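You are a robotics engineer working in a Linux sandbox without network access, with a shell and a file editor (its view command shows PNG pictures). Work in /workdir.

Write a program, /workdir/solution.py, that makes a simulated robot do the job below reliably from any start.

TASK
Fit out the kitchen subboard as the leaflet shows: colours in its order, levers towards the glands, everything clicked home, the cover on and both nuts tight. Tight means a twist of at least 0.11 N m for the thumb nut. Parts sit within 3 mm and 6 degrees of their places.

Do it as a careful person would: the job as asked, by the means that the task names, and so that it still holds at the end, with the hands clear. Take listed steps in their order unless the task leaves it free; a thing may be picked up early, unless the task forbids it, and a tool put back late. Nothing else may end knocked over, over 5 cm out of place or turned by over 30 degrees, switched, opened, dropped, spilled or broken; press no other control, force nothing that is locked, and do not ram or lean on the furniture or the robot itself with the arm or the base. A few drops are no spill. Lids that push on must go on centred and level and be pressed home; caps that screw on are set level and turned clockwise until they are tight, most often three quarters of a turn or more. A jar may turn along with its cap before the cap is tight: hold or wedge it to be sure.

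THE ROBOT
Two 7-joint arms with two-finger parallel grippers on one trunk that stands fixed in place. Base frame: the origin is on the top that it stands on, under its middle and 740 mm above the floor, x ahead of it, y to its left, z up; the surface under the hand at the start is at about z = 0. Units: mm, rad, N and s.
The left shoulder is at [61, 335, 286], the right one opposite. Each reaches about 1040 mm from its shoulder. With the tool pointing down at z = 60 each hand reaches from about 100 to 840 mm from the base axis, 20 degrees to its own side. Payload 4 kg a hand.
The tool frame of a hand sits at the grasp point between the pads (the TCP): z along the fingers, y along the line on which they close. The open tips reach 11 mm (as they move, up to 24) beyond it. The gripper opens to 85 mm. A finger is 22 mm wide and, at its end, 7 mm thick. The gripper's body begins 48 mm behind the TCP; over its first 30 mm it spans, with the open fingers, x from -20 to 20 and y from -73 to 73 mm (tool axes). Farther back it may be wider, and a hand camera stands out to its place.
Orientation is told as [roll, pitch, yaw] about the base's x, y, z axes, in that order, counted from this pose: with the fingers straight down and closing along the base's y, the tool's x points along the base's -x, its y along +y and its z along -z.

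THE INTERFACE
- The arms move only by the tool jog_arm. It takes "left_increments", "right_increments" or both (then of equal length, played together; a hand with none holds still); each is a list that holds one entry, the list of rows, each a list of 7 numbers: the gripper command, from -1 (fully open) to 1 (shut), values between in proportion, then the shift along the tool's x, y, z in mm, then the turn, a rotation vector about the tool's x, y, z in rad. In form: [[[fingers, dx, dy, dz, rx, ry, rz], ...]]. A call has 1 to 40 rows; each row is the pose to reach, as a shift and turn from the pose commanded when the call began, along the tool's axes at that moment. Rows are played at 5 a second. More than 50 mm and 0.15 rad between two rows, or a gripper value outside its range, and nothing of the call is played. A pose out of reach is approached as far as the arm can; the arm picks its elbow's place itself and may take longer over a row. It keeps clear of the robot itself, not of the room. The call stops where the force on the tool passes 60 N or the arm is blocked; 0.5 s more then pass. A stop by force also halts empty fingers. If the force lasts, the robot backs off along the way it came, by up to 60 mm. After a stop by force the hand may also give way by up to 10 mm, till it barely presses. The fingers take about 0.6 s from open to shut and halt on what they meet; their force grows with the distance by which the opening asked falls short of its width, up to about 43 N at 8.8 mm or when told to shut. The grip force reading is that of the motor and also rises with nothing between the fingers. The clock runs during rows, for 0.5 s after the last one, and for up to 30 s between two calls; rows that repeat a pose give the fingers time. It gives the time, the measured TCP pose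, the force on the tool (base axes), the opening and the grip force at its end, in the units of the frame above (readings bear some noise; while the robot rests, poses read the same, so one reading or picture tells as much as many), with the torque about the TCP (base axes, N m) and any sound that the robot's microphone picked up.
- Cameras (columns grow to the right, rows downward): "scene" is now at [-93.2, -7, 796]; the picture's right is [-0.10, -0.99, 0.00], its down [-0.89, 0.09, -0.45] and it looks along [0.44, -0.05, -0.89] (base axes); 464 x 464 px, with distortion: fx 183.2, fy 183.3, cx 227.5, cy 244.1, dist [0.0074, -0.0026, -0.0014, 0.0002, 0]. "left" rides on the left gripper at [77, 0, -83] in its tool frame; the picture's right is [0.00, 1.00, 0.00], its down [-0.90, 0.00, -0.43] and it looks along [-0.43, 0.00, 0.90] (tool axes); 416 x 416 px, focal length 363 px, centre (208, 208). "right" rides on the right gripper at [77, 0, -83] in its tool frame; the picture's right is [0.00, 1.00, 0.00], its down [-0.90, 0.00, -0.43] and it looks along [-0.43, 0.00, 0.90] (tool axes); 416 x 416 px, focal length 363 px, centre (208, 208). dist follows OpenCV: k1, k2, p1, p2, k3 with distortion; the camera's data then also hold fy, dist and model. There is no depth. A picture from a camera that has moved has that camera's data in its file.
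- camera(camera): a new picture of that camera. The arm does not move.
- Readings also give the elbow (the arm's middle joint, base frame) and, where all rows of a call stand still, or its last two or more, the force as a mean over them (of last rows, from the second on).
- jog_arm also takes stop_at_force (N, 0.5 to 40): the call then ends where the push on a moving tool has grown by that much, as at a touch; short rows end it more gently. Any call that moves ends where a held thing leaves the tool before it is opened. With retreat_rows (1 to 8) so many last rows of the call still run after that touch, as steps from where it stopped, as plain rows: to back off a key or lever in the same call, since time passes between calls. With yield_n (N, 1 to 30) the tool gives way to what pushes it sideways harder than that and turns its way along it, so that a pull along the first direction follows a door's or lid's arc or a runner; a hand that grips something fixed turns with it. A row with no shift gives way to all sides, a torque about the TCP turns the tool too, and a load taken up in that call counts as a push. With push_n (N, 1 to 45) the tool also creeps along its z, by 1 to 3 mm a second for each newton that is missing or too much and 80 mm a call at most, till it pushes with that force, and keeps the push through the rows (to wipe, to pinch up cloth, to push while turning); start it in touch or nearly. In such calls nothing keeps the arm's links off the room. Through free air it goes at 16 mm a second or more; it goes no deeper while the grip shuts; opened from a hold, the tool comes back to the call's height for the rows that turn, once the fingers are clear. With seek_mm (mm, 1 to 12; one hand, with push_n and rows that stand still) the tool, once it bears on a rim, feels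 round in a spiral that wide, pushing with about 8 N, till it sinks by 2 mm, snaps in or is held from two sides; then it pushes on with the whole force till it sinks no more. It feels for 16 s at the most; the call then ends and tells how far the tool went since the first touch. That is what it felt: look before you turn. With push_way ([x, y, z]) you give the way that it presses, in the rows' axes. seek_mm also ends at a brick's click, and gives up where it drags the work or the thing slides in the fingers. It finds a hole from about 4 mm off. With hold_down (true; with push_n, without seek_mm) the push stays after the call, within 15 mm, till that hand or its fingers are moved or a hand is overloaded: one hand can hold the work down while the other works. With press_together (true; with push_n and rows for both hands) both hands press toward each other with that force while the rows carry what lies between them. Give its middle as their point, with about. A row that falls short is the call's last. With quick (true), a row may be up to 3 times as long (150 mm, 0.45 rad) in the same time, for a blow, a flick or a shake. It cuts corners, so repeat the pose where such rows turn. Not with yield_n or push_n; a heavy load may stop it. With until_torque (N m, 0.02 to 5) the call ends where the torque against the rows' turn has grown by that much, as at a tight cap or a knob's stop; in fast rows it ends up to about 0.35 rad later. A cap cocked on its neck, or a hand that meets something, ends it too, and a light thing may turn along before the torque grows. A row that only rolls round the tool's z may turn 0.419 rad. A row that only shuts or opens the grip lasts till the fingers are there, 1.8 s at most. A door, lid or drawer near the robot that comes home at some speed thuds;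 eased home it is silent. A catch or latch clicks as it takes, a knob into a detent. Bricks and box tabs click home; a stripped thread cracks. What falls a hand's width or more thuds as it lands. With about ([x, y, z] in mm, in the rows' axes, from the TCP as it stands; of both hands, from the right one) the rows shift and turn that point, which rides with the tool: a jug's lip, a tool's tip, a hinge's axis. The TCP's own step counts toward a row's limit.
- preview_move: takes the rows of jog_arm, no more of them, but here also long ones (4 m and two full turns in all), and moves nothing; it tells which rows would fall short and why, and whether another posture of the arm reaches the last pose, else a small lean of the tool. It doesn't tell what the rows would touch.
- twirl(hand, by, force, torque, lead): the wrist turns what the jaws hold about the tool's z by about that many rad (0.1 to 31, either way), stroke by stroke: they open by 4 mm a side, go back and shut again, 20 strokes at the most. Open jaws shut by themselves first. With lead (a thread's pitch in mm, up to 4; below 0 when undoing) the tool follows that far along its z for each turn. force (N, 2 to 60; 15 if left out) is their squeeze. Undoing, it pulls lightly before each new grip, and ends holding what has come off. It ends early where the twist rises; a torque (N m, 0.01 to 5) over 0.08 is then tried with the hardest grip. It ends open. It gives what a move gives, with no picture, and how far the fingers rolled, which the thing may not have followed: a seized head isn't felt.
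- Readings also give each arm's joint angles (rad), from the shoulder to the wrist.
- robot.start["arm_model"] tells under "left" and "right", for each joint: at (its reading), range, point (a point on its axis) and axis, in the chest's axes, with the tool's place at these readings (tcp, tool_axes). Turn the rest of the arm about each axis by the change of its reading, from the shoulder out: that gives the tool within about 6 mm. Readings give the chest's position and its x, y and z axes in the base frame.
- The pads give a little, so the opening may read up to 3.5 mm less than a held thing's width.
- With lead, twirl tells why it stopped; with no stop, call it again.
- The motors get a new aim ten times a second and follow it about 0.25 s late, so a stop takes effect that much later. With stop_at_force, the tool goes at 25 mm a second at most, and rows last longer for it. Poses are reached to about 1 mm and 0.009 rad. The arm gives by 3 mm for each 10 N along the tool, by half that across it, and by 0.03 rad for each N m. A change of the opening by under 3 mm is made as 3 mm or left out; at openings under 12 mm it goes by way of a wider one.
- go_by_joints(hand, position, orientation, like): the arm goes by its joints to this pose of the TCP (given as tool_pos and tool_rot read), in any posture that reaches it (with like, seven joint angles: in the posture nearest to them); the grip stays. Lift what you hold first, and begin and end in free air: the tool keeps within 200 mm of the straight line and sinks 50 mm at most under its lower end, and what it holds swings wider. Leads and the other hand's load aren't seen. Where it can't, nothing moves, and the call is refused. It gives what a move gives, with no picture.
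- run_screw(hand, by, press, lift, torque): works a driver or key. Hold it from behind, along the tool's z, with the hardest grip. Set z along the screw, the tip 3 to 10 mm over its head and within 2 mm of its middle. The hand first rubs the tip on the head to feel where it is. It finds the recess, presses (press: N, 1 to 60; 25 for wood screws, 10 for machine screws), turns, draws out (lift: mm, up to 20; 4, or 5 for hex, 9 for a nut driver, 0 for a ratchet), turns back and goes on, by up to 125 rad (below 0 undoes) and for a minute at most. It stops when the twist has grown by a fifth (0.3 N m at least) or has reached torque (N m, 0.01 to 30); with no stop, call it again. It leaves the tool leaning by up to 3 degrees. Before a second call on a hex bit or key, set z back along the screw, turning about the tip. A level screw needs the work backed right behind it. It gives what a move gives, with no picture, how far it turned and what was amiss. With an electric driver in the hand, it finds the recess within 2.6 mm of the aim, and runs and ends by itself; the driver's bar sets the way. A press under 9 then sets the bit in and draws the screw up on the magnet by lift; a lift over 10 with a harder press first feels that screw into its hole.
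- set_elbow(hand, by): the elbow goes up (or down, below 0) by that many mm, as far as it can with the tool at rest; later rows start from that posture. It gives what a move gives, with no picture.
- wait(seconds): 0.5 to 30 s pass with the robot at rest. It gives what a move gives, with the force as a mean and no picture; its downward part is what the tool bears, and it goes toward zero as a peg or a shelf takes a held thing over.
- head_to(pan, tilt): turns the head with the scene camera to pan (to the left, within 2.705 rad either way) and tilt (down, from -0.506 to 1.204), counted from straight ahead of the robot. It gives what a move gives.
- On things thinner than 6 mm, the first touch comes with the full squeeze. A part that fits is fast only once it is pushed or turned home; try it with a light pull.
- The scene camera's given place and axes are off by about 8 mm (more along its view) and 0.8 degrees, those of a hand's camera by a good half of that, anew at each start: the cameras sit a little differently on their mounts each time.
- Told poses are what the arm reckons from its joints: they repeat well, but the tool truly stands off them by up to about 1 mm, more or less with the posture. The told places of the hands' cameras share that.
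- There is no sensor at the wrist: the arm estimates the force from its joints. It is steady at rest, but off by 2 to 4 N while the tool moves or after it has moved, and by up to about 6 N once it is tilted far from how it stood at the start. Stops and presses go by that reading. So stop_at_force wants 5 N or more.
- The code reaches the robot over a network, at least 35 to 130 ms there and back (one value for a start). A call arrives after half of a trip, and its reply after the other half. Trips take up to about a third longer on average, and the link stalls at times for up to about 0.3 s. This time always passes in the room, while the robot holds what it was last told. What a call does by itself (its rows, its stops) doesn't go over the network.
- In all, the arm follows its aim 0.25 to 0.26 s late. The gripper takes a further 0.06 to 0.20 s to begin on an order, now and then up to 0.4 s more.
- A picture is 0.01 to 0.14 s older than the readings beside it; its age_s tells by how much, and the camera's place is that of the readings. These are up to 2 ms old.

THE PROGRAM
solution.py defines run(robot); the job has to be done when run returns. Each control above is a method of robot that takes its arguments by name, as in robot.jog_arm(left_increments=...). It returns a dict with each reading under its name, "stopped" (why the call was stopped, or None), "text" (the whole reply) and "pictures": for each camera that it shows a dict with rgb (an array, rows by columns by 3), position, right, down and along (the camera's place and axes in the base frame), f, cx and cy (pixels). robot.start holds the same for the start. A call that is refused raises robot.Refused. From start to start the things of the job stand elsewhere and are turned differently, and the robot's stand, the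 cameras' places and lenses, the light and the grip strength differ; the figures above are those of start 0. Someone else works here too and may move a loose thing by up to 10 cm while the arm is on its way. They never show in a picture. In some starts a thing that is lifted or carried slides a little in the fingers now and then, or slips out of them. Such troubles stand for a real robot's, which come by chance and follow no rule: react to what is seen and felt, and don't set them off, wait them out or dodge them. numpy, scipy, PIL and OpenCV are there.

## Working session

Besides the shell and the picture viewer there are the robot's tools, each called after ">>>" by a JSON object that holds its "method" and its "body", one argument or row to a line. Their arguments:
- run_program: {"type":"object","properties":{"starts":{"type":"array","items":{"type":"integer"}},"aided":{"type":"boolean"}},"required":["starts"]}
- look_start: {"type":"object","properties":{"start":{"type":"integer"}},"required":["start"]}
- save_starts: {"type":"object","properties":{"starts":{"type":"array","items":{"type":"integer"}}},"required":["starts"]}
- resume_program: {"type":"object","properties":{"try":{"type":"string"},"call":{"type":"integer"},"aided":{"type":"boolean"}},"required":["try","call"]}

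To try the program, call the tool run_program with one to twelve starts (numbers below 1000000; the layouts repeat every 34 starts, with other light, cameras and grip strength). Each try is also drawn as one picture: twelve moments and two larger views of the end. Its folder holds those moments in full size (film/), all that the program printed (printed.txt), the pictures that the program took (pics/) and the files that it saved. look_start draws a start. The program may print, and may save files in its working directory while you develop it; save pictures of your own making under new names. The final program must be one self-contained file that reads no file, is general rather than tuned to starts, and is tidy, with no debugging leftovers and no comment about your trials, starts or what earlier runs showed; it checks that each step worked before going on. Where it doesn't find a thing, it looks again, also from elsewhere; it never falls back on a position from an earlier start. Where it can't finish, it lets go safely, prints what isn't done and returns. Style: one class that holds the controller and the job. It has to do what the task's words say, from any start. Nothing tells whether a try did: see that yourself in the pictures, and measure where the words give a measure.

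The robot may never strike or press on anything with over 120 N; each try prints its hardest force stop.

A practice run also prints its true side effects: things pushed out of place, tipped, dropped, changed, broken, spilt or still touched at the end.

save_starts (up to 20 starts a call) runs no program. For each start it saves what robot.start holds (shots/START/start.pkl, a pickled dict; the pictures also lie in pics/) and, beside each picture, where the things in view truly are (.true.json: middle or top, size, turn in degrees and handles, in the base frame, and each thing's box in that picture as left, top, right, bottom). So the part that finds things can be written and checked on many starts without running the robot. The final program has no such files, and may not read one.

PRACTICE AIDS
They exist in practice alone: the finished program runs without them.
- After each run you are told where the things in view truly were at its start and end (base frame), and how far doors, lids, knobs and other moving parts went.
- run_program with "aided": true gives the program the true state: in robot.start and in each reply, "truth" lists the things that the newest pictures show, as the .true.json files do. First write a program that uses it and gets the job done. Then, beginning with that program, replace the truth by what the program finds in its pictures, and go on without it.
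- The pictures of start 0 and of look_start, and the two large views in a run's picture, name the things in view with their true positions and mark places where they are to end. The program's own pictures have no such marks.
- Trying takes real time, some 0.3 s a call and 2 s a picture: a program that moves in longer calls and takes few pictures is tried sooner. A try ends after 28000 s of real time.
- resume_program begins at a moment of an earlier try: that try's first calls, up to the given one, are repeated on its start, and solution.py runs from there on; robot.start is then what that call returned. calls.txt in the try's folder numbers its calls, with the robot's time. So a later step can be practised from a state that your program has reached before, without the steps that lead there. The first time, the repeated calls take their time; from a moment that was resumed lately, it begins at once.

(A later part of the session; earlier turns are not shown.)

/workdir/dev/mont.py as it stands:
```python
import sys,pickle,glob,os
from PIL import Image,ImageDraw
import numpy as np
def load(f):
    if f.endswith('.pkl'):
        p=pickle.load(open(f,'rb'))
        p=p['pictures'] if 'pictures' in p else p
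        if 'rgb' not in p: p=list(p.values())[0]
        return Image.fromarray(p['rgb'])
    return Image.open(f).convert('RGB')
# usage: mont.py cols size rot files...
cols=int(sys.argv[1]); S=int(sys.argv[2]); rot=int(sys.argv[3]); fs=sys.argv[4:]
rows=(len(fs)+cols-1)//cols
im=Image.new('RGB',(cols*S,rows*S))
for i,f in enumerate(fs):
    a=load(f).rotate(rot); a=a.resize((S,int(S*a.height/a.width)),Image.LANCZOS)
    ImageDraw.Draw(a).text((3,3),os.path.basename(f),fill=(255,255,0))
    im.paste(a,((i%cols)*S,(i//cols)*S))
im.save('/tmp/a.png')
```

```bash
cd /workdir; cat dev/src/40_parts.py
```

```text
GREY_FROM_TABLE = (-0.19, 0.28, 0)
# By paint: hue in degrees, saturation and lightness, then the spreads along, across and in lightness.
PALETTE = {TABLE: (-56, 0.34, -0.2, 0.05, 0.035, 0.5), WHITE: (-56, 0.02, 0.6, 0.06, 0.04, 0.3),
           GREY: (-56, 0.0, -0.1, 0.06, 0.04, 0.3), DARK: (-56, 0.03, -0.85, 0.08, 0.05, 0.35),
           BRASS: (-75, 0.65, -0.2, 0.15, 0.06, 0.45), RED: (-2, 0.85, -0.3, 0.25, 0.1, 0.5),
           GREEN: (-144, 0.7, -0.2, 0.2, 0.1, 0.5), BLUE: (124, 0.6, -0.1, 0.15, 0.1, 0.5),
           YELLOW: (-84, 0.85, 0.2, 0.3, 0.07, 0.45), ORANGE: (-56, 0.75, 0.1, 0.2, 0.07, 0.45)}
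ALIKE = {WHITE: {WHITE: 1, GREY: 0.7}, GREY: {GREY: 1, WHITE: 0.6, DARK: 0.7}, DARK: {DARK: 1, GREY: 0.7},
         BRASS: {BRASS: 1, YELLOW: 1, ORANGE: 0.5}, YELLOW: {YELLOW: 1, BRASS: 1, ORANGE: 0.7},
         STEEL: {WHITE: 1, GREY: 1, BRASS: 0.7, YELLOW: 0.7, DARK: 0.4}}


def raw_tones(view):
    """How much redder and bluer than green each pixel is, and how light."""
    logs = np.log(cv2.GaussianBlur(np.float32(view.rgb), (0, 0), 0.6) + 8)
    return np.dstack([logs[..., 0] - logs[..., 1], logs[..., 2] - logs[..., 1], logs.mean(2)])


def table_tones(view, enclosure, world=None):
    """The raw tones at the places where a view has the table in sight."""
    points = moved(enclosure, grid(np.arange(*TABLE_X, 6), np.arange(*TABLE_Y, 6), [0]))
    return looked_up(raw_tones(view), projected(view, points[in_sight(view, points, world)]))


def tones_of(view, enclosure):
    """How much redder, bluer and lighter than grey each pixel is; the table is the reference."""
    image, samples = raw_tones(view), table_tones(view, enclosure)
    reference = np.float32([*view.lens.table_tone[:2], np.median(image[..., 2]) - 0.2])
    for reach in (0.15, 0.1, 0.06):
        near = np.linalg.norm(samples[:, :2] - reference[:2], axis=1) < reach
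        if near.sum() > 60:
            reference = np.median(samples[near], 0)
    return image - reference - np.float32(GREY_FROM_TABLE)


def paint_chances(tones):
    """For each paint, how well each pixel agrees with it."""
    red, blue, light = np.moveaxis(tones, 2, 0)
    odds = {}
    for paint, (hue, saturation, lightness, *spreads) in PALETTE.items():
        cosine, sine = math.cos(math.radians(hue)), math.sin(math.radians(hue))
        offsets = (cosine * red + sine * blue - saturation, cosine * blue - sine * red, light - lightness)
        squared = sum((offset / spread) ** 2 for offset, spread in zip(offsets, spreads))
        odds[paint] = (4 if paint == TABLE else 1) / math.prod(spreads) / (1 + squared / 6) ** 5
    total = sum(odds.values())
    return {paint: sum(share * odds[other] for other, share in ALIKE.get(paint, {paint: 1}).items()) / total
            for paint in (*odds, STEEL)}


def prepare(view, enclosure):
    """Adds the maps that matching needs to a view; what it doesn't show counts as undecided."""
    hidden = view.robot < view.camera[2, 3] - 80
    hidden[[0, -1]] = hidden[:, [0, -1]] = True
    view.tones = tones_of(view, enclosure)
    view.chances = {paint: np.where(hidden, 0.5, chance) for paint, chance in paint_chances(view.tones).items()}
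    view.hidden = hidden


def resting(model, up):
    """The pose of a model that lies on the table, over the origin, with one of its axes up."""
    axis = np.cross(up, Z) + 1e-9 * Y
    frame = turned(axis / np.linalg.norm(axis), math.acos(up[2])) @ pose(-model.middle)
    return pose(-moved(frame, model.outline)[:, 2].min() * Z) @ frame


def template_of(model, up):
    """What shows of a resting model from above, set out round a key spot of one paint."""
    frame, step = resting(model, up), model.spacing / 2
    steps = np.arange(-model.radius - 2, model.radius + 2, step)
    above = grid(steps, steps, [200])
    distance, paints, _ = cast(placed(frame, model.body), above, -Z)
    tops, paints = above - distance[:, None] * Z, paints.reshape(len(steps), -1)
    depth = sum(step * cv2.distanceTransform(np.uint8(paints == paint), cv2.DIST_L2, 5)
                for paint in np.unique(paints) if paint not in (TABLE, OTHER)).ravel()
    paints = paints.ravel()
    tinted = depth * (paints == TINT)
    rim = 0 < tinted.max() < 2.4
    key = np.argmax(depth + (0 if rim else 2 * tinted))
    deep = (depth > 2.4) | rim & (tinted == tinted.max())
    patches = {paint: np.random.default_rng(0).permutation(tops[deep & (paints == paint)])[:40]
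               for paint in np.unique(paints[deep])}
    sky = Record(camera=pose(3000 * Z) @ TOOL_DOWN, focal=np.full(2, 3000.0), centre=np.full(2, 500.0),
                 size=np.full(2, 1000), robot=NO_ROBOT)
    edges = shown_edges(sky, model, frame)
    some = slice(None, None, len(edges.points) // 70 + 1)
    shift = pose(tops[key] * (-1, -1, 0))
    half_turn = model.folds > 1 and abs(up[2]) == 1
    sides = model.high - model.low
    usual = model is NUT or up[2] == 1 or up[2] == 0 and abs(up) @ sides == min(sides)
    return Record(model=model, frame=shift @ frame, paint=paints[key], height=tops[key, 2], radius=depth[key], rim=rim,
                  patches={paint: moved(shift, points) for paint, points in patches.items()},
                  edges=moved(shift @ frame, edges.points[some]), edge_count=len(edges.points),
                  usual=1.0 if usual else 0.95 if up[2] and TINT not in model.body.paints else 0.8,
                  ways=np.c_[edges.normals[some, ::-1], np.zeros(len(edges.normals[some]))],
                  yaws=np.arange(0, math.tau / (model.folds if half_turn else 1), min(0.2, 5 / model.radius)))


TEMPLATES = [template_of(model, up) for model in KINDS for up in model.ups]


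def chances_of(view, template, paint):
    """How well each pixel agrees with a paint of a template. A narrow rim may look dark in the shade."""
    if paint != TINT:
        return view.chances[paint]
    return np.max([view.chances[tint] for tint in template.model.tints] + [0.7 * template.rim * view.chances[DARK]], 0)


def proposals(view, responses, template, allowed, world):
    """Scores and poses at which a template's paints and edges match a view.

    allowed tells which of some points may belong to the thing.
    """
    model = template.model
    scale = view.focal[0] / max(view.camera[2, 3] - template.height, 100)
    size, stride = max(2, round(template.radius * scale)), max(2, round(1.3 * model.spacing * scale))
    keyed = cv2.blur(chances_of(view, template, template.paint), (size, size))[::stride, ::stride] > 0.55
    rays = rays_through(view, np.argwhere(keyed)[:, ::-1] * stride)
    rays = rays[rays[:, 2] < -0.6]
    seeds = view.camera[:3, 3] + rays * (template.height - view.camera[2, 3]) / rays[:, 2:]
    seeds = seeds[allowed(seeds)]
    seeds = seeds[in_sight(view, seeds, world) & (gaps(world, seeds, 3) > 2)]
    places = np.c_[np.repeat(seeds[:, :2], len(template.yaws), 0), np.tile(template.yaws, len(seeds))]
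    scores = np.ones(len(places))
    for paint, points in template.patches.items():
        pixels = laid_out(view, points[:12], places)
        scores *= (0.1 + looked_up(chances_of(view, template, paint), pixels).mean(1)) ** (1 / len(template.patches))
    keep = np.argsort(-scores + 0.02 * np.sin(np.arange(len(scores))))[:4000]
    keep = keep[scores[keep] > 0.55]
    places, scores = places[keep], scores[keep]
    pixels = laid_out(view, template.edges, places)
    along = laid_out(view, template.edges + template.ways, places) - pixels
    shown = looked_up(responses, pixels, edge_bin(along[..., ::-1] * (-1, 1)))
    scores *= shown.mean(1)
    found = []
    while len(found) < 12 and scores.max(initial=0) > 0.5:
        best = scores.argmax()
        found.append((scores[best], on_table(places[best]) @ template.frame))
        scores[np.linalg.norm(places[:, :2] - places[best, :2], axis=1) < 0.4 * model.radius] = 0
    return found


def tint_of(model, redness, blueness):
    """The one of a model's tints that comes nearest to a colour."""
    if DARK in model.tints:
        return RED if redness + 0.6 * blueness > 0.25 else DARK
    hue = math.atan2(blueness, redness)
    return min(model.tints, key=lambda tint: abs(wrapped(math.radians(PALETTE[tint][0]) - hue)))


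def likeness(views, template, frame, world):
    """How well a pose agrees with the pictures, from 0 to 1, and the tint that they show.

    Its edges and paints count, that there is nothing unexplained just outside its outline, and
    that no picture shows the bare table in its place.
    """
    model, carried = template.model, frame @ inverse(template.frame)
    everything = joined([placed(frame, model.body), world])
    total, weights, missing, tones = 0.0, 0.0, 0.0, []
    for view in views:
        tops = {paint: moved(carried, points) for paint, points in template.patches.items()}
        tops = {paint: projected(view, points[in_sight(view, points, everything)]) for paint, points in tops.items()}
        tops = {paint: pixels for paint, pixels in tops.items() if len(pixels) > len(template.patches[paint]) / 4}
        if not tops:
            continue
        edges = matched_edges(view, model, frame, 2, world)
        weight = len(edges.points) / template.edge_count * 300 / math.dist(view.camera[:3, 3], frame[:3, 3])
        agreement = 1.0
        for paint, pixels in tops.items():
            behind = cast(world, view.camera[:3, 3], rays_through(view, pixels))[1]
            anyway = (behind == paint) | (behind == WHITE) & (paint == GREY)
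            chances = looked_up(chances_of(view, template, paint), pixels) * np.where(anyway, 0.4, 1)
            agreement *= (0.1 + 0.9 * chances.mean()) ** (1 / len(tops))
        ring = (edges.pixels + 3 * edges.outward[:, None] * edges.normals)[edges.outward != 0]
        ring = ring[cast(everything, view.camera[:3, 3], rays_through(view, ring), 1.0)[0] > 1e5]
        bare = (looked_up(view.chances[TABLE], ring).sum() + 2) / (len(ring) + 2.5)
        total += weight * support(edges) * agreement * (0.3 + 0.7 * bare)
        weights += weight
        missing = max(missing, looked_up(view.chances[TABLE], np.vstack(list(tops.values()))).mean())
        if TINT in tops:
            clear = np.max([looked_up(view.chances[tint], tops[TINT]) for tint in model.tints], 0) > 0.4
            tones.extend(looked_up(view.tones, tops[TINT][clear]))
    tint = tint_of(model, *np.median(tones, 0)[:2]) if len(tones) > 2 else None
    return total / (weights + 0.15) * min(1, 1.15 - missing), tint


def sighting(views, template, frame, world):
    """A thing fitted to the views that show it best."""
    marks = moved(frame @ inverse(template.frame), np.vstack([points[:8] for points in template.patches.values()]))
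    rays = [view.camera[:3, 3] - marks.mean(0) for view in views]
    merits = [in_sight(view, marks, world).mean() * ray[2] / (ray @ ray) for view, ray in zip(views, rays)]
    views = [views[k] for k in np.argsort(merits)[::-1][:5] if merits[k] > 0.25 * max(merits)]
    score, tint = 0.0, None
    if views:
        frame = fitted(views[:3], template.model, frame, world=world)
        surface, core = (gaps(world, moved(frame, points), 1).min()
                         for points in (template.model.outline, template.model.body.centres))
        if surface > -1.5 and core > -0.5:
            score, tint = likeness(views, template, frame, world)
    return Record(shape=template.model, template=template, pose=frame, tint=tint,
                  score=score * template.usual, fresh=True, inspected=False, stray=False)


def as_lying(part, frame):
    """A part that was set down in a resting pose, as a thing on the map."""
    ways = [(frame @ turn, template) for turn in part.shape.symmetries for template in TEMPLATES
            if template.model is part.shape]
    frame, template = max(ways, key=lambda way: way[0][2, :3] @ way[1].frame[2, :3])
    return Record(shape=part.shape, tint=part.tint, pose=frame, template=template, score=1.0, inspected=True,
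                  stray=False)


def right_way_up(views, thing, world):
    """A thing as it was sighted; a standing gland or nut upside down if the faint edges of its underside show."""
    faintness = {GLAND.name: 1.35, NUT.name: 1.2}.get(thing.shape.name)
    if not faintness or abs(thing.pose[2, 2]) < 0.9:
        return thing
    twin = as_lying(thing, thing.pose @ pose(2 * thing.shape.middle, math.pi * X))
    twin = sighting(views, twin.template, twin.pose, world)
    inverted, upright = (twin, thing) if thing.pose[2, 2] > 0 else (thing, twin)
    return inverted if faintness * inverted.score > upright.score else upright


def sits_right(views, part, world):
    """Whether pictures show a part in its pose, the right way round and in its colour."""
    model, template, scores = part.shape, template_of(part.shape, Z), []
    for turn in (0, math.pi):
        start = part.pose @ turned(Z, turn)
        frame = fitted(views, model, start, (2.5, 1.5, 1, 0.6), SEATED, world)
        (score, tint), (distance, angle) = likeness(views, template, frame, world), apart(frame, start)
        scores.append(score * (distance < 3.5 and angle < 0.1 and tint in (None, part.tint)))
    return scores[0] > 0.25 and (model.folds > 1 or scores[0] > scores[1])


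def middle_of(thing):
    return moved(thing.pose, thing.shape.middle)


def overlap(first, second):
    """Whether one of two things on the table would lie in, on or under the other."""
    if math.dist(middle_of(first), middle_of(second)) > first.shape.radius + second.shape.radius:
        return False
    return any(heights(placed(one.pose, one.shape.body),
                       moved(two.pose, np.vstack([two.shape.outline, two.shape.body.centres])), -1.0).any()
               for one, two in ((first, second), (second, first)))


def is_gone(view, thing, world):
    """Whether a view shows the bare table where a thing should be."""
    tops = moved(thing.pose @ inverse(thing.template.frame), np.vstack(list(thing.template.patches.values())))
    shown = tops[in_sight(view, tops, world)]
    return len(shown) > len(tops) / 2 and looked_up(view.chances[TABLE], projected(view, shown)).mean() > 0.65


def alike(first, second, distance):
    """Whether two guesses are much the same."""
    return (first.template is second.template and math.dist(first.pose[:3, 3], second.pose[:3, 3]) < distance
            and min(apart(first.pose @ turn, second.pose)[1] for turn in first.shape.symmetries) < 0.2)


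def sightings(views, world, allowed, expected, least=0.33):
    """The things that the last of some views shows besides a known body, and mere glimpses of others.

    Of two that would overlap, an expected one and a larger one have the better claim.
    """
    view = views[-1]
    responses = edge_responses(view, round(max(2, 2 * view.focal[0] / view.camera[2, 3])))
    responses[view.hidden] = 0.5
    guesses = [Record(shape=thing.shape, template=thing.template, pose=thing.pose, promise=0.9, trust=1.2)
               for thing in expected]
    guesses += [Record(shape=template.model, template=template, pose=frame, promise=score * template.usual, trust=1.0)
                for template in TEMPLATES for score, frame in proposals(view, responses, template, allowed, world)]
    tried, candidates = [], []
    for guess in sorted(guesses, key=lambda item: -item.promise - 9 * item.trust):
        sure = [item for item in candidates if item.score > 0.4]
        if len(tried) < 150 and not any(alike(guess, other, 4) for other in tried) and (guess.trust > 1 or not any(
                alike(guess, item, 4) or item.promise > guess.promise + 0.2 and overlap(item, guess) for item in sure)):
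            tried.append(guess)
            candidates.append(Record(**vars(guess) | vars(sighting(views, guess.template, guess.pose, world))))
    accepted = []
    while candidates := [item for item in candidates if item.score > least / 2]:
        candidates.sort(key=lambda item: (item.score * item.trust > least,
                                          item.score * item.trust * item.shape.radius ** 0.15))
        best, stale = candidates[-1], [item for item in candidates if not item.fresh]
        if not best.fresh or best.score * best.trust <= least and stale:
            vars(stale[-1]).update(vars(sighting(views, stale[-1].template, stale[-1].pose, world)))
        elif best.score * best.trust <= least:
            break
        else:
            accepted.append(right_way_up(views, best, world))
            world = joined([world, placed(best.pose, best.shape.body)])
            candidates = [item for item in candidates[:-1] if not overlap(item, best)]
            for item in candidates:
                item.fresh &= math.dist(item.pose[:3, 3], best.pose[:3, 3]) > best.shape.radius + 110
    return accepted, candidates
```

View /workdir/runs/029_start26/film.png

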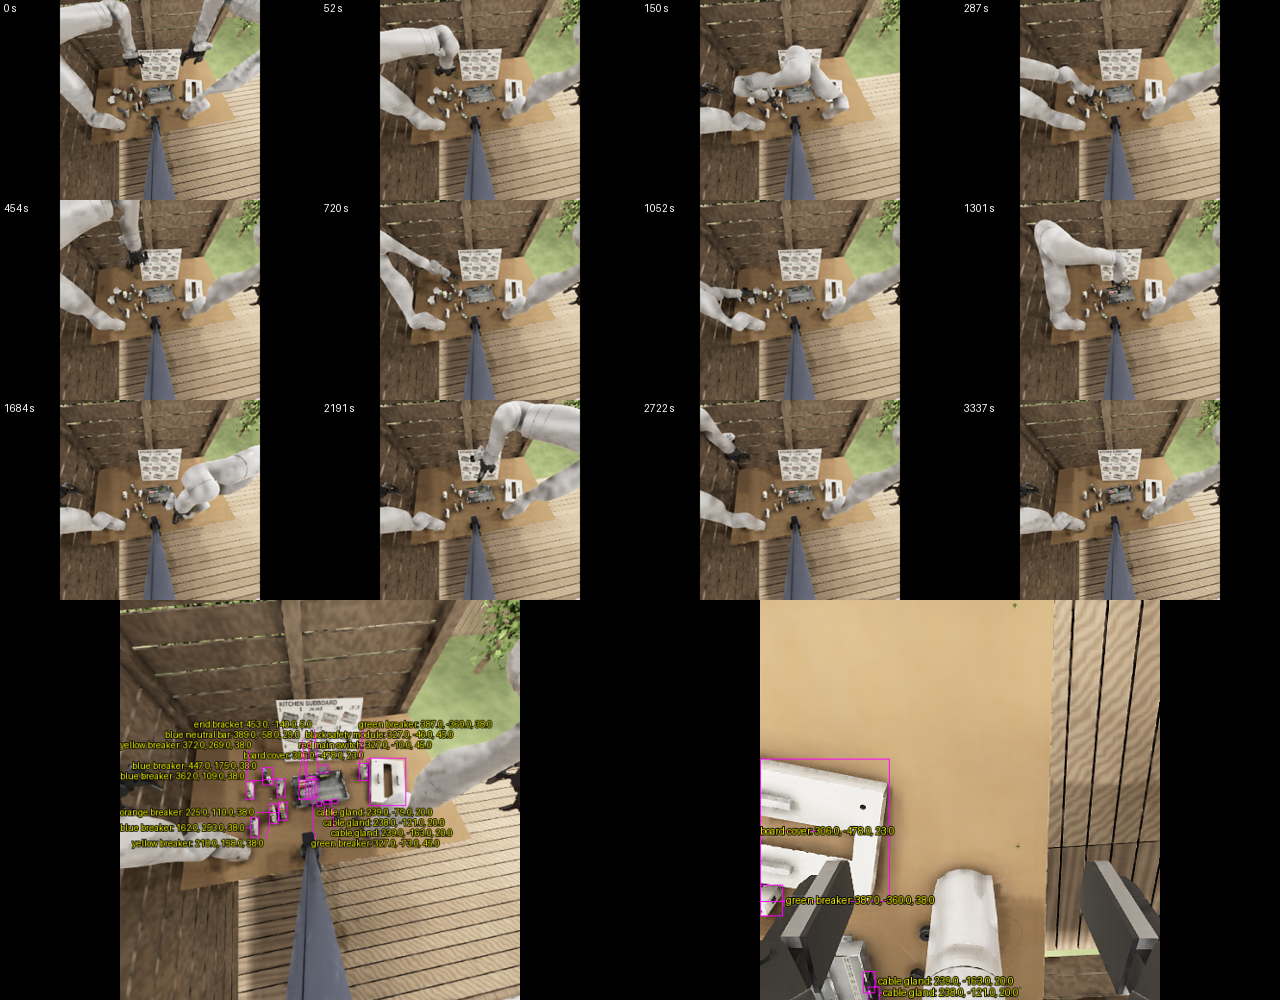

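```bash
cd /workdir; P=runs/029_start26/pics; python3 dev/mont.py 4 312 0 $P/537_left.png $P/543_left.png $P/548_left.png $P/560_left.png $P/568_right.png $P/570_right.png $P/572_right.png $P/574_right.png $P/576_right.png $P/578_right.png $P/762_right.png $P/764_right.png; cp /tmp/a.png /tmp/b.png; P=runs/029_start21/pics; python3 dev/mont.py 4 312 0 $P/1006_right.png $P/1014_right.png $P/1030_right.png $P/1032_right.png $P/1036_right.png $P/1040_right.png $P/1042_right.png $P/1048_right.png; cat runs/029_start26/pics/568_right.json
```

```text
{"position": [45.8, 154.9, 199.3], "right": [0.7673, 0.6413, 0.0011], "down": [0.537, -0.6434, 0.5455], "along": [0.3506, -0.418, -0.8381], "f": 363.0, "cx": 208.0, "cy": 208.0, "age_s": 0.028}
```

View /tmp/b.png

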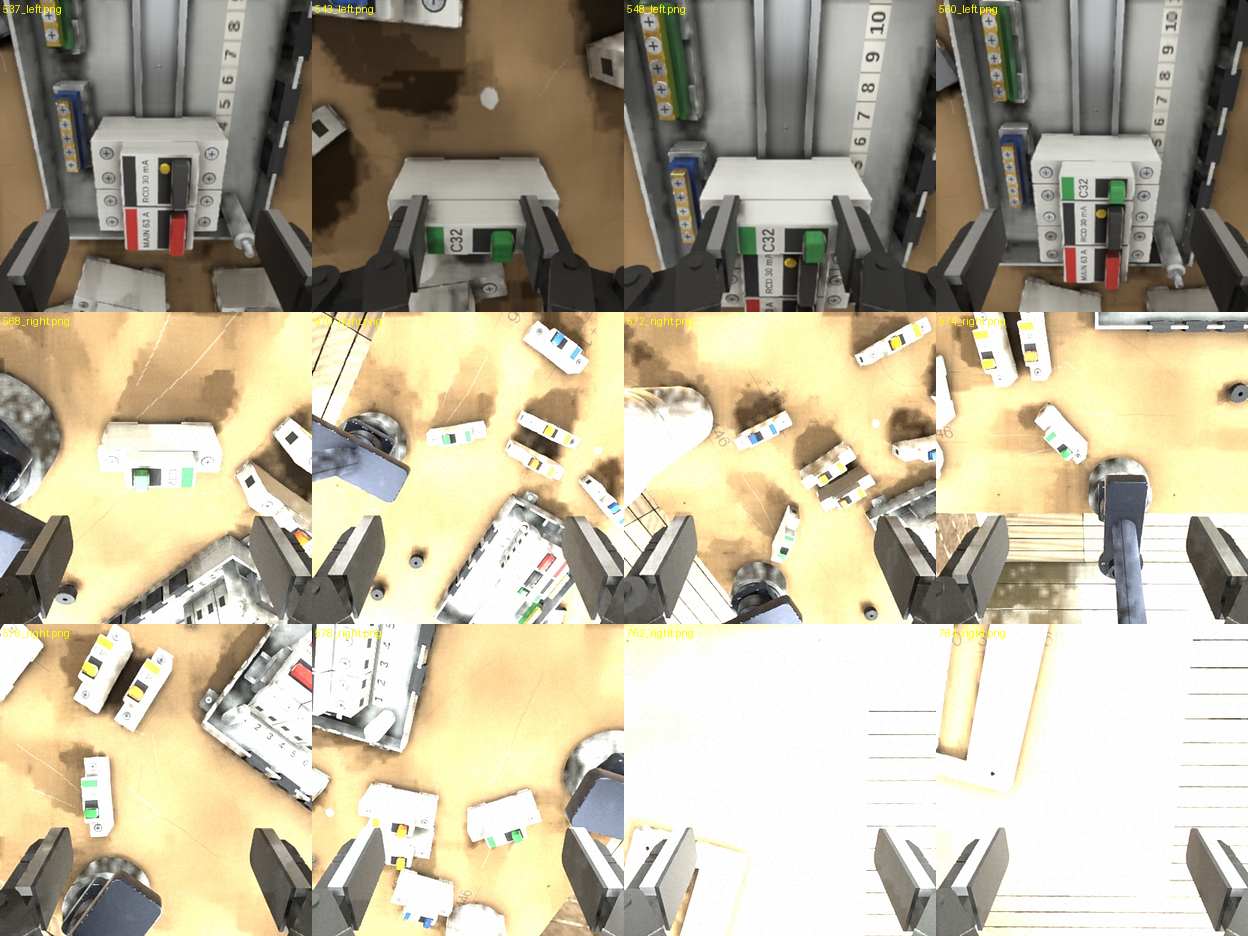

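View /tmp/a.png

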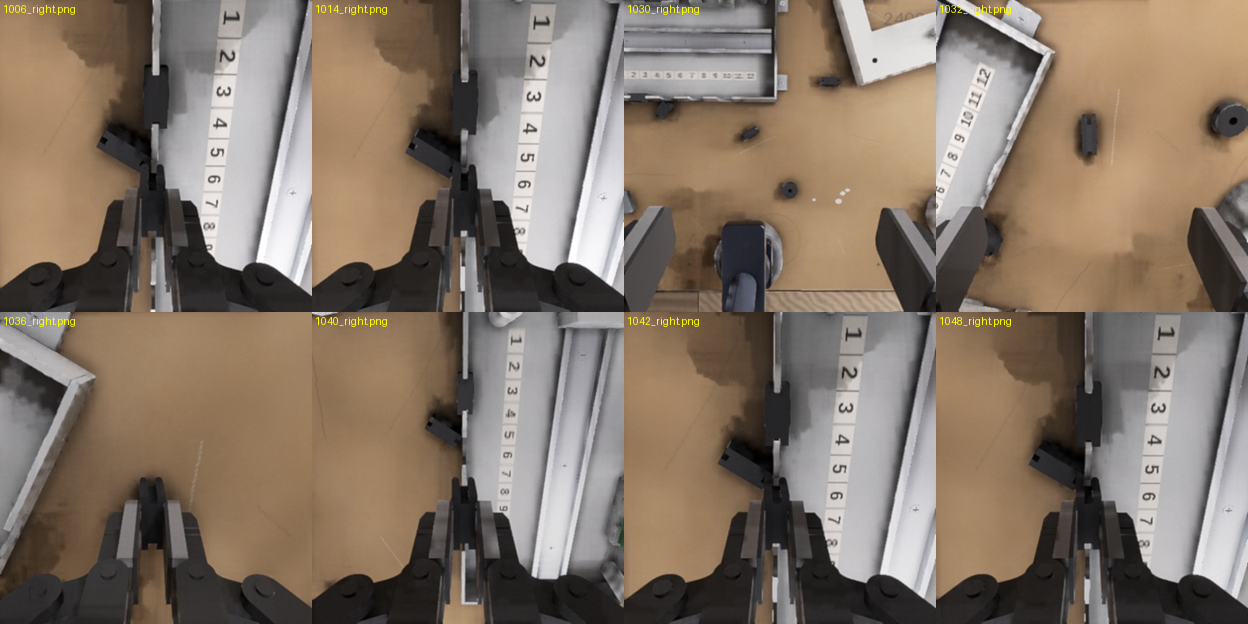

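```bash
cd /workdir; cat > /tmp/ex.py <<'E'
import glob,sys,json,cv2,numpy as np,os,re
def rows(d):
    out=[]
    for f in glob.glob(d+'/pics/*.png'):
        m=re.match(r'(\d+)_(\w+)\.png',os.path.basename(f))
        if not m or m[2]=='scene': continue
        im=cv2.imread(f)[:280]
        out.append((int(m[1]),m[2][0],np.median(im.reshape(-1,3),0)[::-1].astype(int),(im.min(2)>=250).mean(),(im.max(2)>=250).mean()))
    return sorted(out,key=lambda r:r[0])
if sys.argv[1]=='one':
    print(' '.join(f"{n}{h}:{m[1]}/{int(100*b)}" for n,h,m,a,b in rows(sys.argv[2])))
else:
    for d in sys.argv[2:]:
        r=rows(d); s=d.split('/')[-1]
        for h in 'lr':
            g=[x[2][1] for x in r if x[1]==h]; b=[x[4] for x in r if x[1]==h]
            if g: s+=f"  {h} n{len(g)} G {np.percentile(g,[0,50,100]).astype(int).tolist()} clip {(100*np.percentile(b,[50,90,100])).astype(int).tolist()}"
        print(s)
E
python3 /tmp/ex.py one runs/029_start26 | cut -c1-3000; python3 /tmp/ex.py all runs/029_* runs/028_* runs/023_* runs/022_*
```

```text
0l:123/0 0r:238/60 10l:128/0 12l:119/0 15l:114/0 18l:114/0 21l:121/0 23l:132/0 26l:130/0 35r:231/49 37r:253/72 40r:243/69 42r:251/71 45r:252/71 48r:253/74 50r:252/76 53r:206/44 57r:255/95 61r:250/69 63r:219/56 66r:231/62 70r:255/97 74r:231/55 76r:190/37 79r:193/38 81r:232/72 84r:205/45 86r:217/52 88r:231/59 92r:255/94 94r:253/82 96r:220/60 99r:237/69 101r:236/67 105r:255/90 108r:220/53 110r:220/54 114r:255/98 118l:89/0 121l:125/0 123l:101/0 126l:82/0 128l:109/0 131l:100/0 133l:99/0 135l:113/0 138l:120/0 140l:113/0 143l:96/0 147l:120/3 149l:79/0 151l:92/0 155r:255/98 157r:255/95 159r:254/92 162r:255/98 164r:241/58 166r:253/85 169r:222/59 172r:253/79 179l:85/0 182l:87/0 185l:91/0 189l:95/0 192l:98/0 195l:105/0 198l:134/6 200l:142/7 202l:118/0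 204l:106/0 206l:117/0 209l:106/0 211l:116/0 214l:162/2 221r:230/67 226r:216/57 229r:254/80 239l:127/0 243l:103/0 247l:109/0 256l:114/0 260l:110/0 263l:132/0 265l:132/0 277l:131/0 279l:114/0 288l:107/0 290l:99/0 294l:108/0 297l:134/0 305l:136/0 309l:99/0 315l:103/0 323l:146/9 326l:98/0 330l:93/0 334l:127/0 337l:131/0 347l:138/0 349l:136/18 353l:224/0 356l:114/0 358l:107/0 368l:114/0 370l:115/0 374l:107/0 377l:119/0 379l:117/0 389l:111/0 392l:136/0 396l:138/0 399l:124/0 401l:125/0 410l:121/0 412l:105/0 417l:92/0 420l:117/0 422l:115/0 433l:125/0 436l:99/0 442l:70/0 447l:80/0 455l:99/0 459l:112/0 462l:124/0 464l:101/0 478l:111/0 480l:97/0 484l:111/0 487l:118/0 496l:89/0 500l:107/0 505l:112/0 512l:98/0 516l:109/0 520l:122/0 522l:138/0 537l:118/0 539l:99/0 543l:91/0 546l:125/0 548l:134/0 560l:122/0 568r:210/48 570r:247/64 572r:234/59 574r:238/68 576r:227/60 578r:238/74 580r:229/54 582r:223/60 584r:238/60 587r:239/67 589r:255/90 591r:252/81 593r:254/85 595r:255/96 597r:255/94 600r:253/71 602r:238/72 604r:248/71 606r:249/74 608r:254/77 610r:254/83 613r:233/66 616r:253/83 618r:254/84 620r:253/83 622r:253/83 624r:254/83 627r:255/97 630r:218/52 632r:238/71 634r:241/69 636r:230/64 638r:221/53 640r:222/53 643r:222/54 647r:215/53 649r:225/60 651r:227/60 653r:239/63 655r:212/50 657r:245/61 659r:242/68 661r:232/66 663r:239/63 666r:246/57 668r:255/98 671r:244/70 673r:205/42 677r:254/89 680r:253/71 682r:239/68 684r:254/84 686r:252/68 688r:252/66 690r:243/72 692r:240/71 694r:232/60 697r:251/69 699r:232/59 702r:255/96 705r:252/82 707r:254/85 709r:255/97 713l:84/0 717l:116/0 719l:98/0 721l:80/0 724l:110/0 726l:108/0 728l:107/0 730l:101/0 735l:104/0 738l:107/0 741l:86/0 744l:101/0 746l:113/0 748l:110/0 750l:100/0 753l:98/0 756l:90/0 758l:89/0 762r:255/98 764r:255/96 781r:254/86 783r:254/83 785r:255/93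 787r:254/82 789r:254/79 791r:254/86 793r:254/75 795r:254/77 798r:237/66 800r:231/80 802r:242/78 804r:219/55 806r:247/74 808r:235/70 810r:218/52 812r:214/50 814r:251/74 816r:248/68 818r:253/72 820r:254/82 822r:253/68 824r:237/67 827r:253/83 831r:255/98 833r:255/92 836r:250/69 838r:225/62 840r:254/78 842r:253/76 844r:252/68 846r:254/83 848r:254/75 851r:241/65 853r:238/82 855r:245/79 857r:251/80 860r:252/81 862r:254/89 865r:216/52 867r:2
029_start20  l n89 G [74, 104, 136] clip [0, 0, 0]  r n85 G [74, 107, 176] clip [0, 0, 3]
029_start21  l n22 G [107, 141, 176] clip [0, 1, 3]  r n227 G [84, 126, 208] clip [0, 0, 0]
029_start22  l n59 G [69, 109, 147] clip [0, 0, 1]  r n95 G [78, 112, 192] clip [0, 1, 14]
029_start23  l n115 G [77, 110, 201] clip [0, 0, 4]  r n45 G [80, 109, 179] clip [0, 0, 0]
029_start24  l n103 G [71, 106, 164] clip [0, 0, 2]  r n77 G [90, 128, 206] clip [0, 8, 30]
029_start25  l n73 G [51, 109, 157] clip [0, 0, 6]  r n102 G [37, 115, 192] clip [0, 0, 1]
029_start26  l n163 G [70, 111, 224] clip [0, 0, 18]  r n226 G [190, 252, 255] clip [73, 96, 98]
029_start27  l n68 G [83, 140, 178] clip [0, 8, 13]  r n85 G [90, 128, 197] clip [0, 1, 13]
028_start150  l n99 G [96, 124, 170] clip [0, 0, 14]  r n75 G [96, 133, 172] clip [0, 0, 9]
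028_start174  l n47 G [76, 122, 164] clip [0, 0, 0]  r n105 G [65, 96, 154] clip [0, 0, 0]
028_start179  l n61 G [82, 121, 138] clip [0, 1, 6]  r n88 G [77, 105, 159] clip [0, 0, 0]
028_start183  l n97 G [89, 125, 203] clip [0, 0, 3]  r n43 G [114, 131, 213] clip [0, 3, 13]
028_start185  l n102 G [59, 110, 152] clip [0, 0, 1]  r n74 G [83, 118, 181] clip [0, 3, 37]
028_start187  l n126 G [68, 102, 149] clip [0, 0, 5]  r n36 G [83, 105, 155] clip [0, 0, 0]
028_start188  l n70 G [85, 113, 161] clip [0, 0, 0]  r n83 G [91, 131, 175] clip [0, 5, 33]
028_start189  l n116 G [62, 113, 222] clip [0, 1, 12]  r n39 G [78, 105, 170] clip [0, 0, 0]
023_start104  l n97 G [60, 105, 163] clip [0, 0, 0]  r n84 G [64, 105, 189] clip [0, 0, 2]
023_start108  l n79 G [75, 113, 199] clip [0, 0, 4]  r n85 G [74, 104, 163] clip [0, 0, 0]
023_start109  l n73 G [76, 122, 170] clip [0, 0, 2]  r n88 G [94, 124, 191] clip [0, 0, 13]
023_start110  l n93 G [88, 136, 222] clip [0, 3, 33]  r n65 G [88, 112, 172] clip [0, 0, 0]
023_start112  l n104 G [51, 127, 217] clip [0, 0, 9]  r n49 G [82, 120, 218] clip [0, 1, 21]
023_start113  l n97 G [74, 146, 211] clip [0, 8, 31]  r n74 G [102, 133, 208] clip [0, 6, 25]
023_start114  l n157 G [84, 121, 203] clip [0, 0, 1]  r n47 G [90, 117, 192] clip [0, 0, 3]
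023_start115  l n99 G [85, 126, 211] clip [0, 0, 1]  r n51 G [107, 140, 210] clip [0, 6, 30]
022_start68  l n99 G [75, 120, 191] clip [0, 0, 12]  r n54 G [88, 107, 174] clip [0, 0, 3]
022_start69  l n78 G [67, 100, 167] clip [0, 0, 1]  r n72 G [73, 101, 163] clip [0, 0, 0]
022_start71  l n98 G [77, 117, 207] clip [0, 0, 1]  r n53 G [84, 107, 173] clip [0, 0, 15]
022_start72  l n52 G [66, 137, 207] clip [0, 3, 30]  r n99 G [89, 130, 179] clip [0, 4, 23]
022_start73  l n52 G [75, 107, 141] clip [0, 0, 0]  r n94 G [76, 118, 206] clip [0, 3, 41]
022_start77  l n60 G [98, 137, 174] clip [0, 4, 15]  r n103 G [101, 139, 213] clip [0, 1, 11]
022_start84  l n98 G [86, 116, 163] clip [0, 0, 6]  r n198 G [76, 128, 202] clip [0, 9, 30]
022_start87  l n178 G [63, 116, 216] clip [0, 1, 13]  r n87 G [93, 128, 205] clip [0, 10, 18]
```

```bash
cd /workdir; P=runs/029_start26/pics; python3 dev/mont.py 6 208 0 $P/000_right.png $P/035_right.png $P/037_right.png $P/042_right.png $P/048_right.png $P/053_right.png $P/057_right.png $P/061_right.png $P/066_right.png $P/074_right.png $P/088_right.png $P/099_right.png $P/155_right.png $P/159_right.png $P/166_right.png $P/221_right.png $P/226_right.png $P/229_right.png $P/781_right.png $P/783_right.png $P/785_right.png $P/787_right.png $P/789_right.png $P/791_right.png; cat dev/src/30_vision.py
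```

```text
# ---------------------------------------------------------------------------------------- vision

NOMINAL_MOUNT = pose((77, 0, -83), -0.4445 * Y) @ turned(Z, math.pi / 2)


def view_of(picture):
    """A picture without distortion, with its camera's told pose."""
    camera = pose(picture["position"])
    axes = np.transpose([picture["right"], picture["down"], picture["along"]])
    camera[:3, :3] = Rotation.from_matrix(axes).as_matrix()
    focal = np.array([picture["f"], picture.get("fy", picture["f"])])
    centre = np.array([picture["cx"], picture["cy"]]) - 0.5
    rgb = np.ascontiguousarray(picture["rgb"], np.uint8)
    if "dist" in picture:
        lens = np.array([[focal[0], 0, centre[0]], [0, focal[1], centre[1]], [0, 0, 1]])
        rgb = cv2.undistort(rgb, lens, np.array(picture["dist"], float))
    return Record(camera=camera, focal=focal, centre=centre, rgb=rgb, size=np.array(rgb.shape[1::-1]))


def projected(view, points, camera=None):
    """The pixels of points; far outside the picture for those behind the camera."""
    camera = view.camera if camera is None else camera
    local = (points - camera[:3, 3]) @ camera[:3, :3]
    return local[..., :2] / np.maximum(local[..., 2:], 1e-3) * view.focal + view.centre


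def rays_through(view, pixels, camera=None):
    camera = view.camera if camera is None else camera
    rays = np.c_[(pixels - view.centre) / view.focal, np.ones(len(pixels))] @ camera[:3, :3].T
    return rays / np.linalg.norm(rays, axis=1)[:, None]


def within(view, pixels, border=0):
    return ((pixels >= border) & (pixels <= view.size - 1 - border)).all(-1)


def looked_up(image, pixels, channels=Ellipsis):
    """The values of an image at the pixels nearest to those given."""
    columns, rows = (np.clip(pixels[..., k] + 0.5, 0, image.shape[1 - k] - 1).astype(int) for k in (0, 1))
    return image[rows, columns, channels]


def laid_out(view, points, places, frame=np.eye(4)):
    """The pixels of model points, for each of the places (x, y, yaw) in a frame that it may lie at."""
    lens = np.diag([*view.focal, 1.0])
    lens[:2, 2] = view.centre
    x, y, z, origin = (lens @ (inverse(view.camera) @ frame)[:3]).T[:, :, None]
    cosine, sine = np.cos(places[:, 2]), np.sin(places[:, 2])
    columns = (cosine * x + sine * y, cosine * y - sine * x, z, origin + places[:, 0] * x + places[:, 1] * y)
    image = np.float32(np.dstack(np.broadcast_arrays(*columns))) @ np.float32(np.c_[points, np.ones(len(points))].T)
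    return np.moveaxis(image[:2] / np.maximum(image[2], 1e-3), 0, 2)


def on_table(place):
    return pose((place[0], place[1], 0), place[2] * Z)


def overview(view):
    """How colourless and how light each pixel is, compared with the table ahead of the robot."""
    logs = np.log(view.rgb + np.float32(8))
    warmth, light = logs[..., 0] - logs[..., 2], logs.mean(2)
    ahead = projected(view, grid(np.arange(100, 500, 8), np.arange(-400, 400, 8), [0]))
    table = looked_up(warmth, ahead) > np.percentile(looked_up(warmth, ahead), 40)
    warmth, light = (image - np.median(looked_up(image, ahead[table])) for image in (warmth, light))
    return np.clip(-2 * warmth, 0, 1), light


def spot_enclosure(view):
    """The pose of the enclosure in a head picture; it may be back to front."""
    plain, light = overview(view)
    pattern = np.ones((49, 69), np.float32)
    pattern[5:-5, 5:-5] = 0
    pattern /= -pattern.sum()
    pattern[8:-8, 8:-8] = 1 / (33 * 53)
    steps = np.arange(-900.0, 901, 5)
    found = []
    for yaw in np.radians(np.arange(0, 180, 2.5)):
        points = moved(turned(Z, yaw), np.dstack([*np.meshgrid(steps, steps), np.full((361, 361), 20)]))
        pixels = projected(view, points)
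        score, glare = (cv2.matchTemplate(looked_up(image, pixels), pattern, cv2.TM_CCORR)
                        for image in (plain, light))
        score -= 0.6 * np.maximum(glare, 0)
        score[points[24:-24, 34:-34, 0] < 100] = -1
        row, across = np.unravel_index(score.argmax(), score.shape)
        found.append((score.max(), *points[row + 24, across + 34, :2], yaw))
    return on_table(max(found)[1:])


def spot_leaflet(view, enclosure):
    """The score and the pose of the leaflet behind the enclosure in a head picture."""
    plain, light = overview(view)
    white = plain * np.clip(1 + 1.5 * light, 0, 1)
    slope = np.array([[1, 0, 0], [0, 0.49, 0.87]])
    across, up = np.linspace(-190, 190, 16), np.linspace(15, 290, 10)
    inner = np.vstack([grid(across, [8, 150, 296]), grid([-202, 202], up)]) @ slope
    outer = np.vstack([grid(across, [-12], [0]), np.vstack([grid(across, [316]), grid([-222, 222], up)]) @ slope])
    best = (-1, None)
    for yaw in np.radians(np.arange(-24, 25, 2)):
        places = grid(np.arange(-180, 181, 6), np.arange(90, 280, 6), [yaw])
        inside, outside = (looked_up(white, laid_out(view, points, places, enclosure))
                           for points in (inner, outer))
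        scores = inside.mean(1) - outside.mean(1)
        if scores.max() > best[0]:
            best = (scores.max(), enclosure @ on_table(places[scores.argmax()]))
    return best
```

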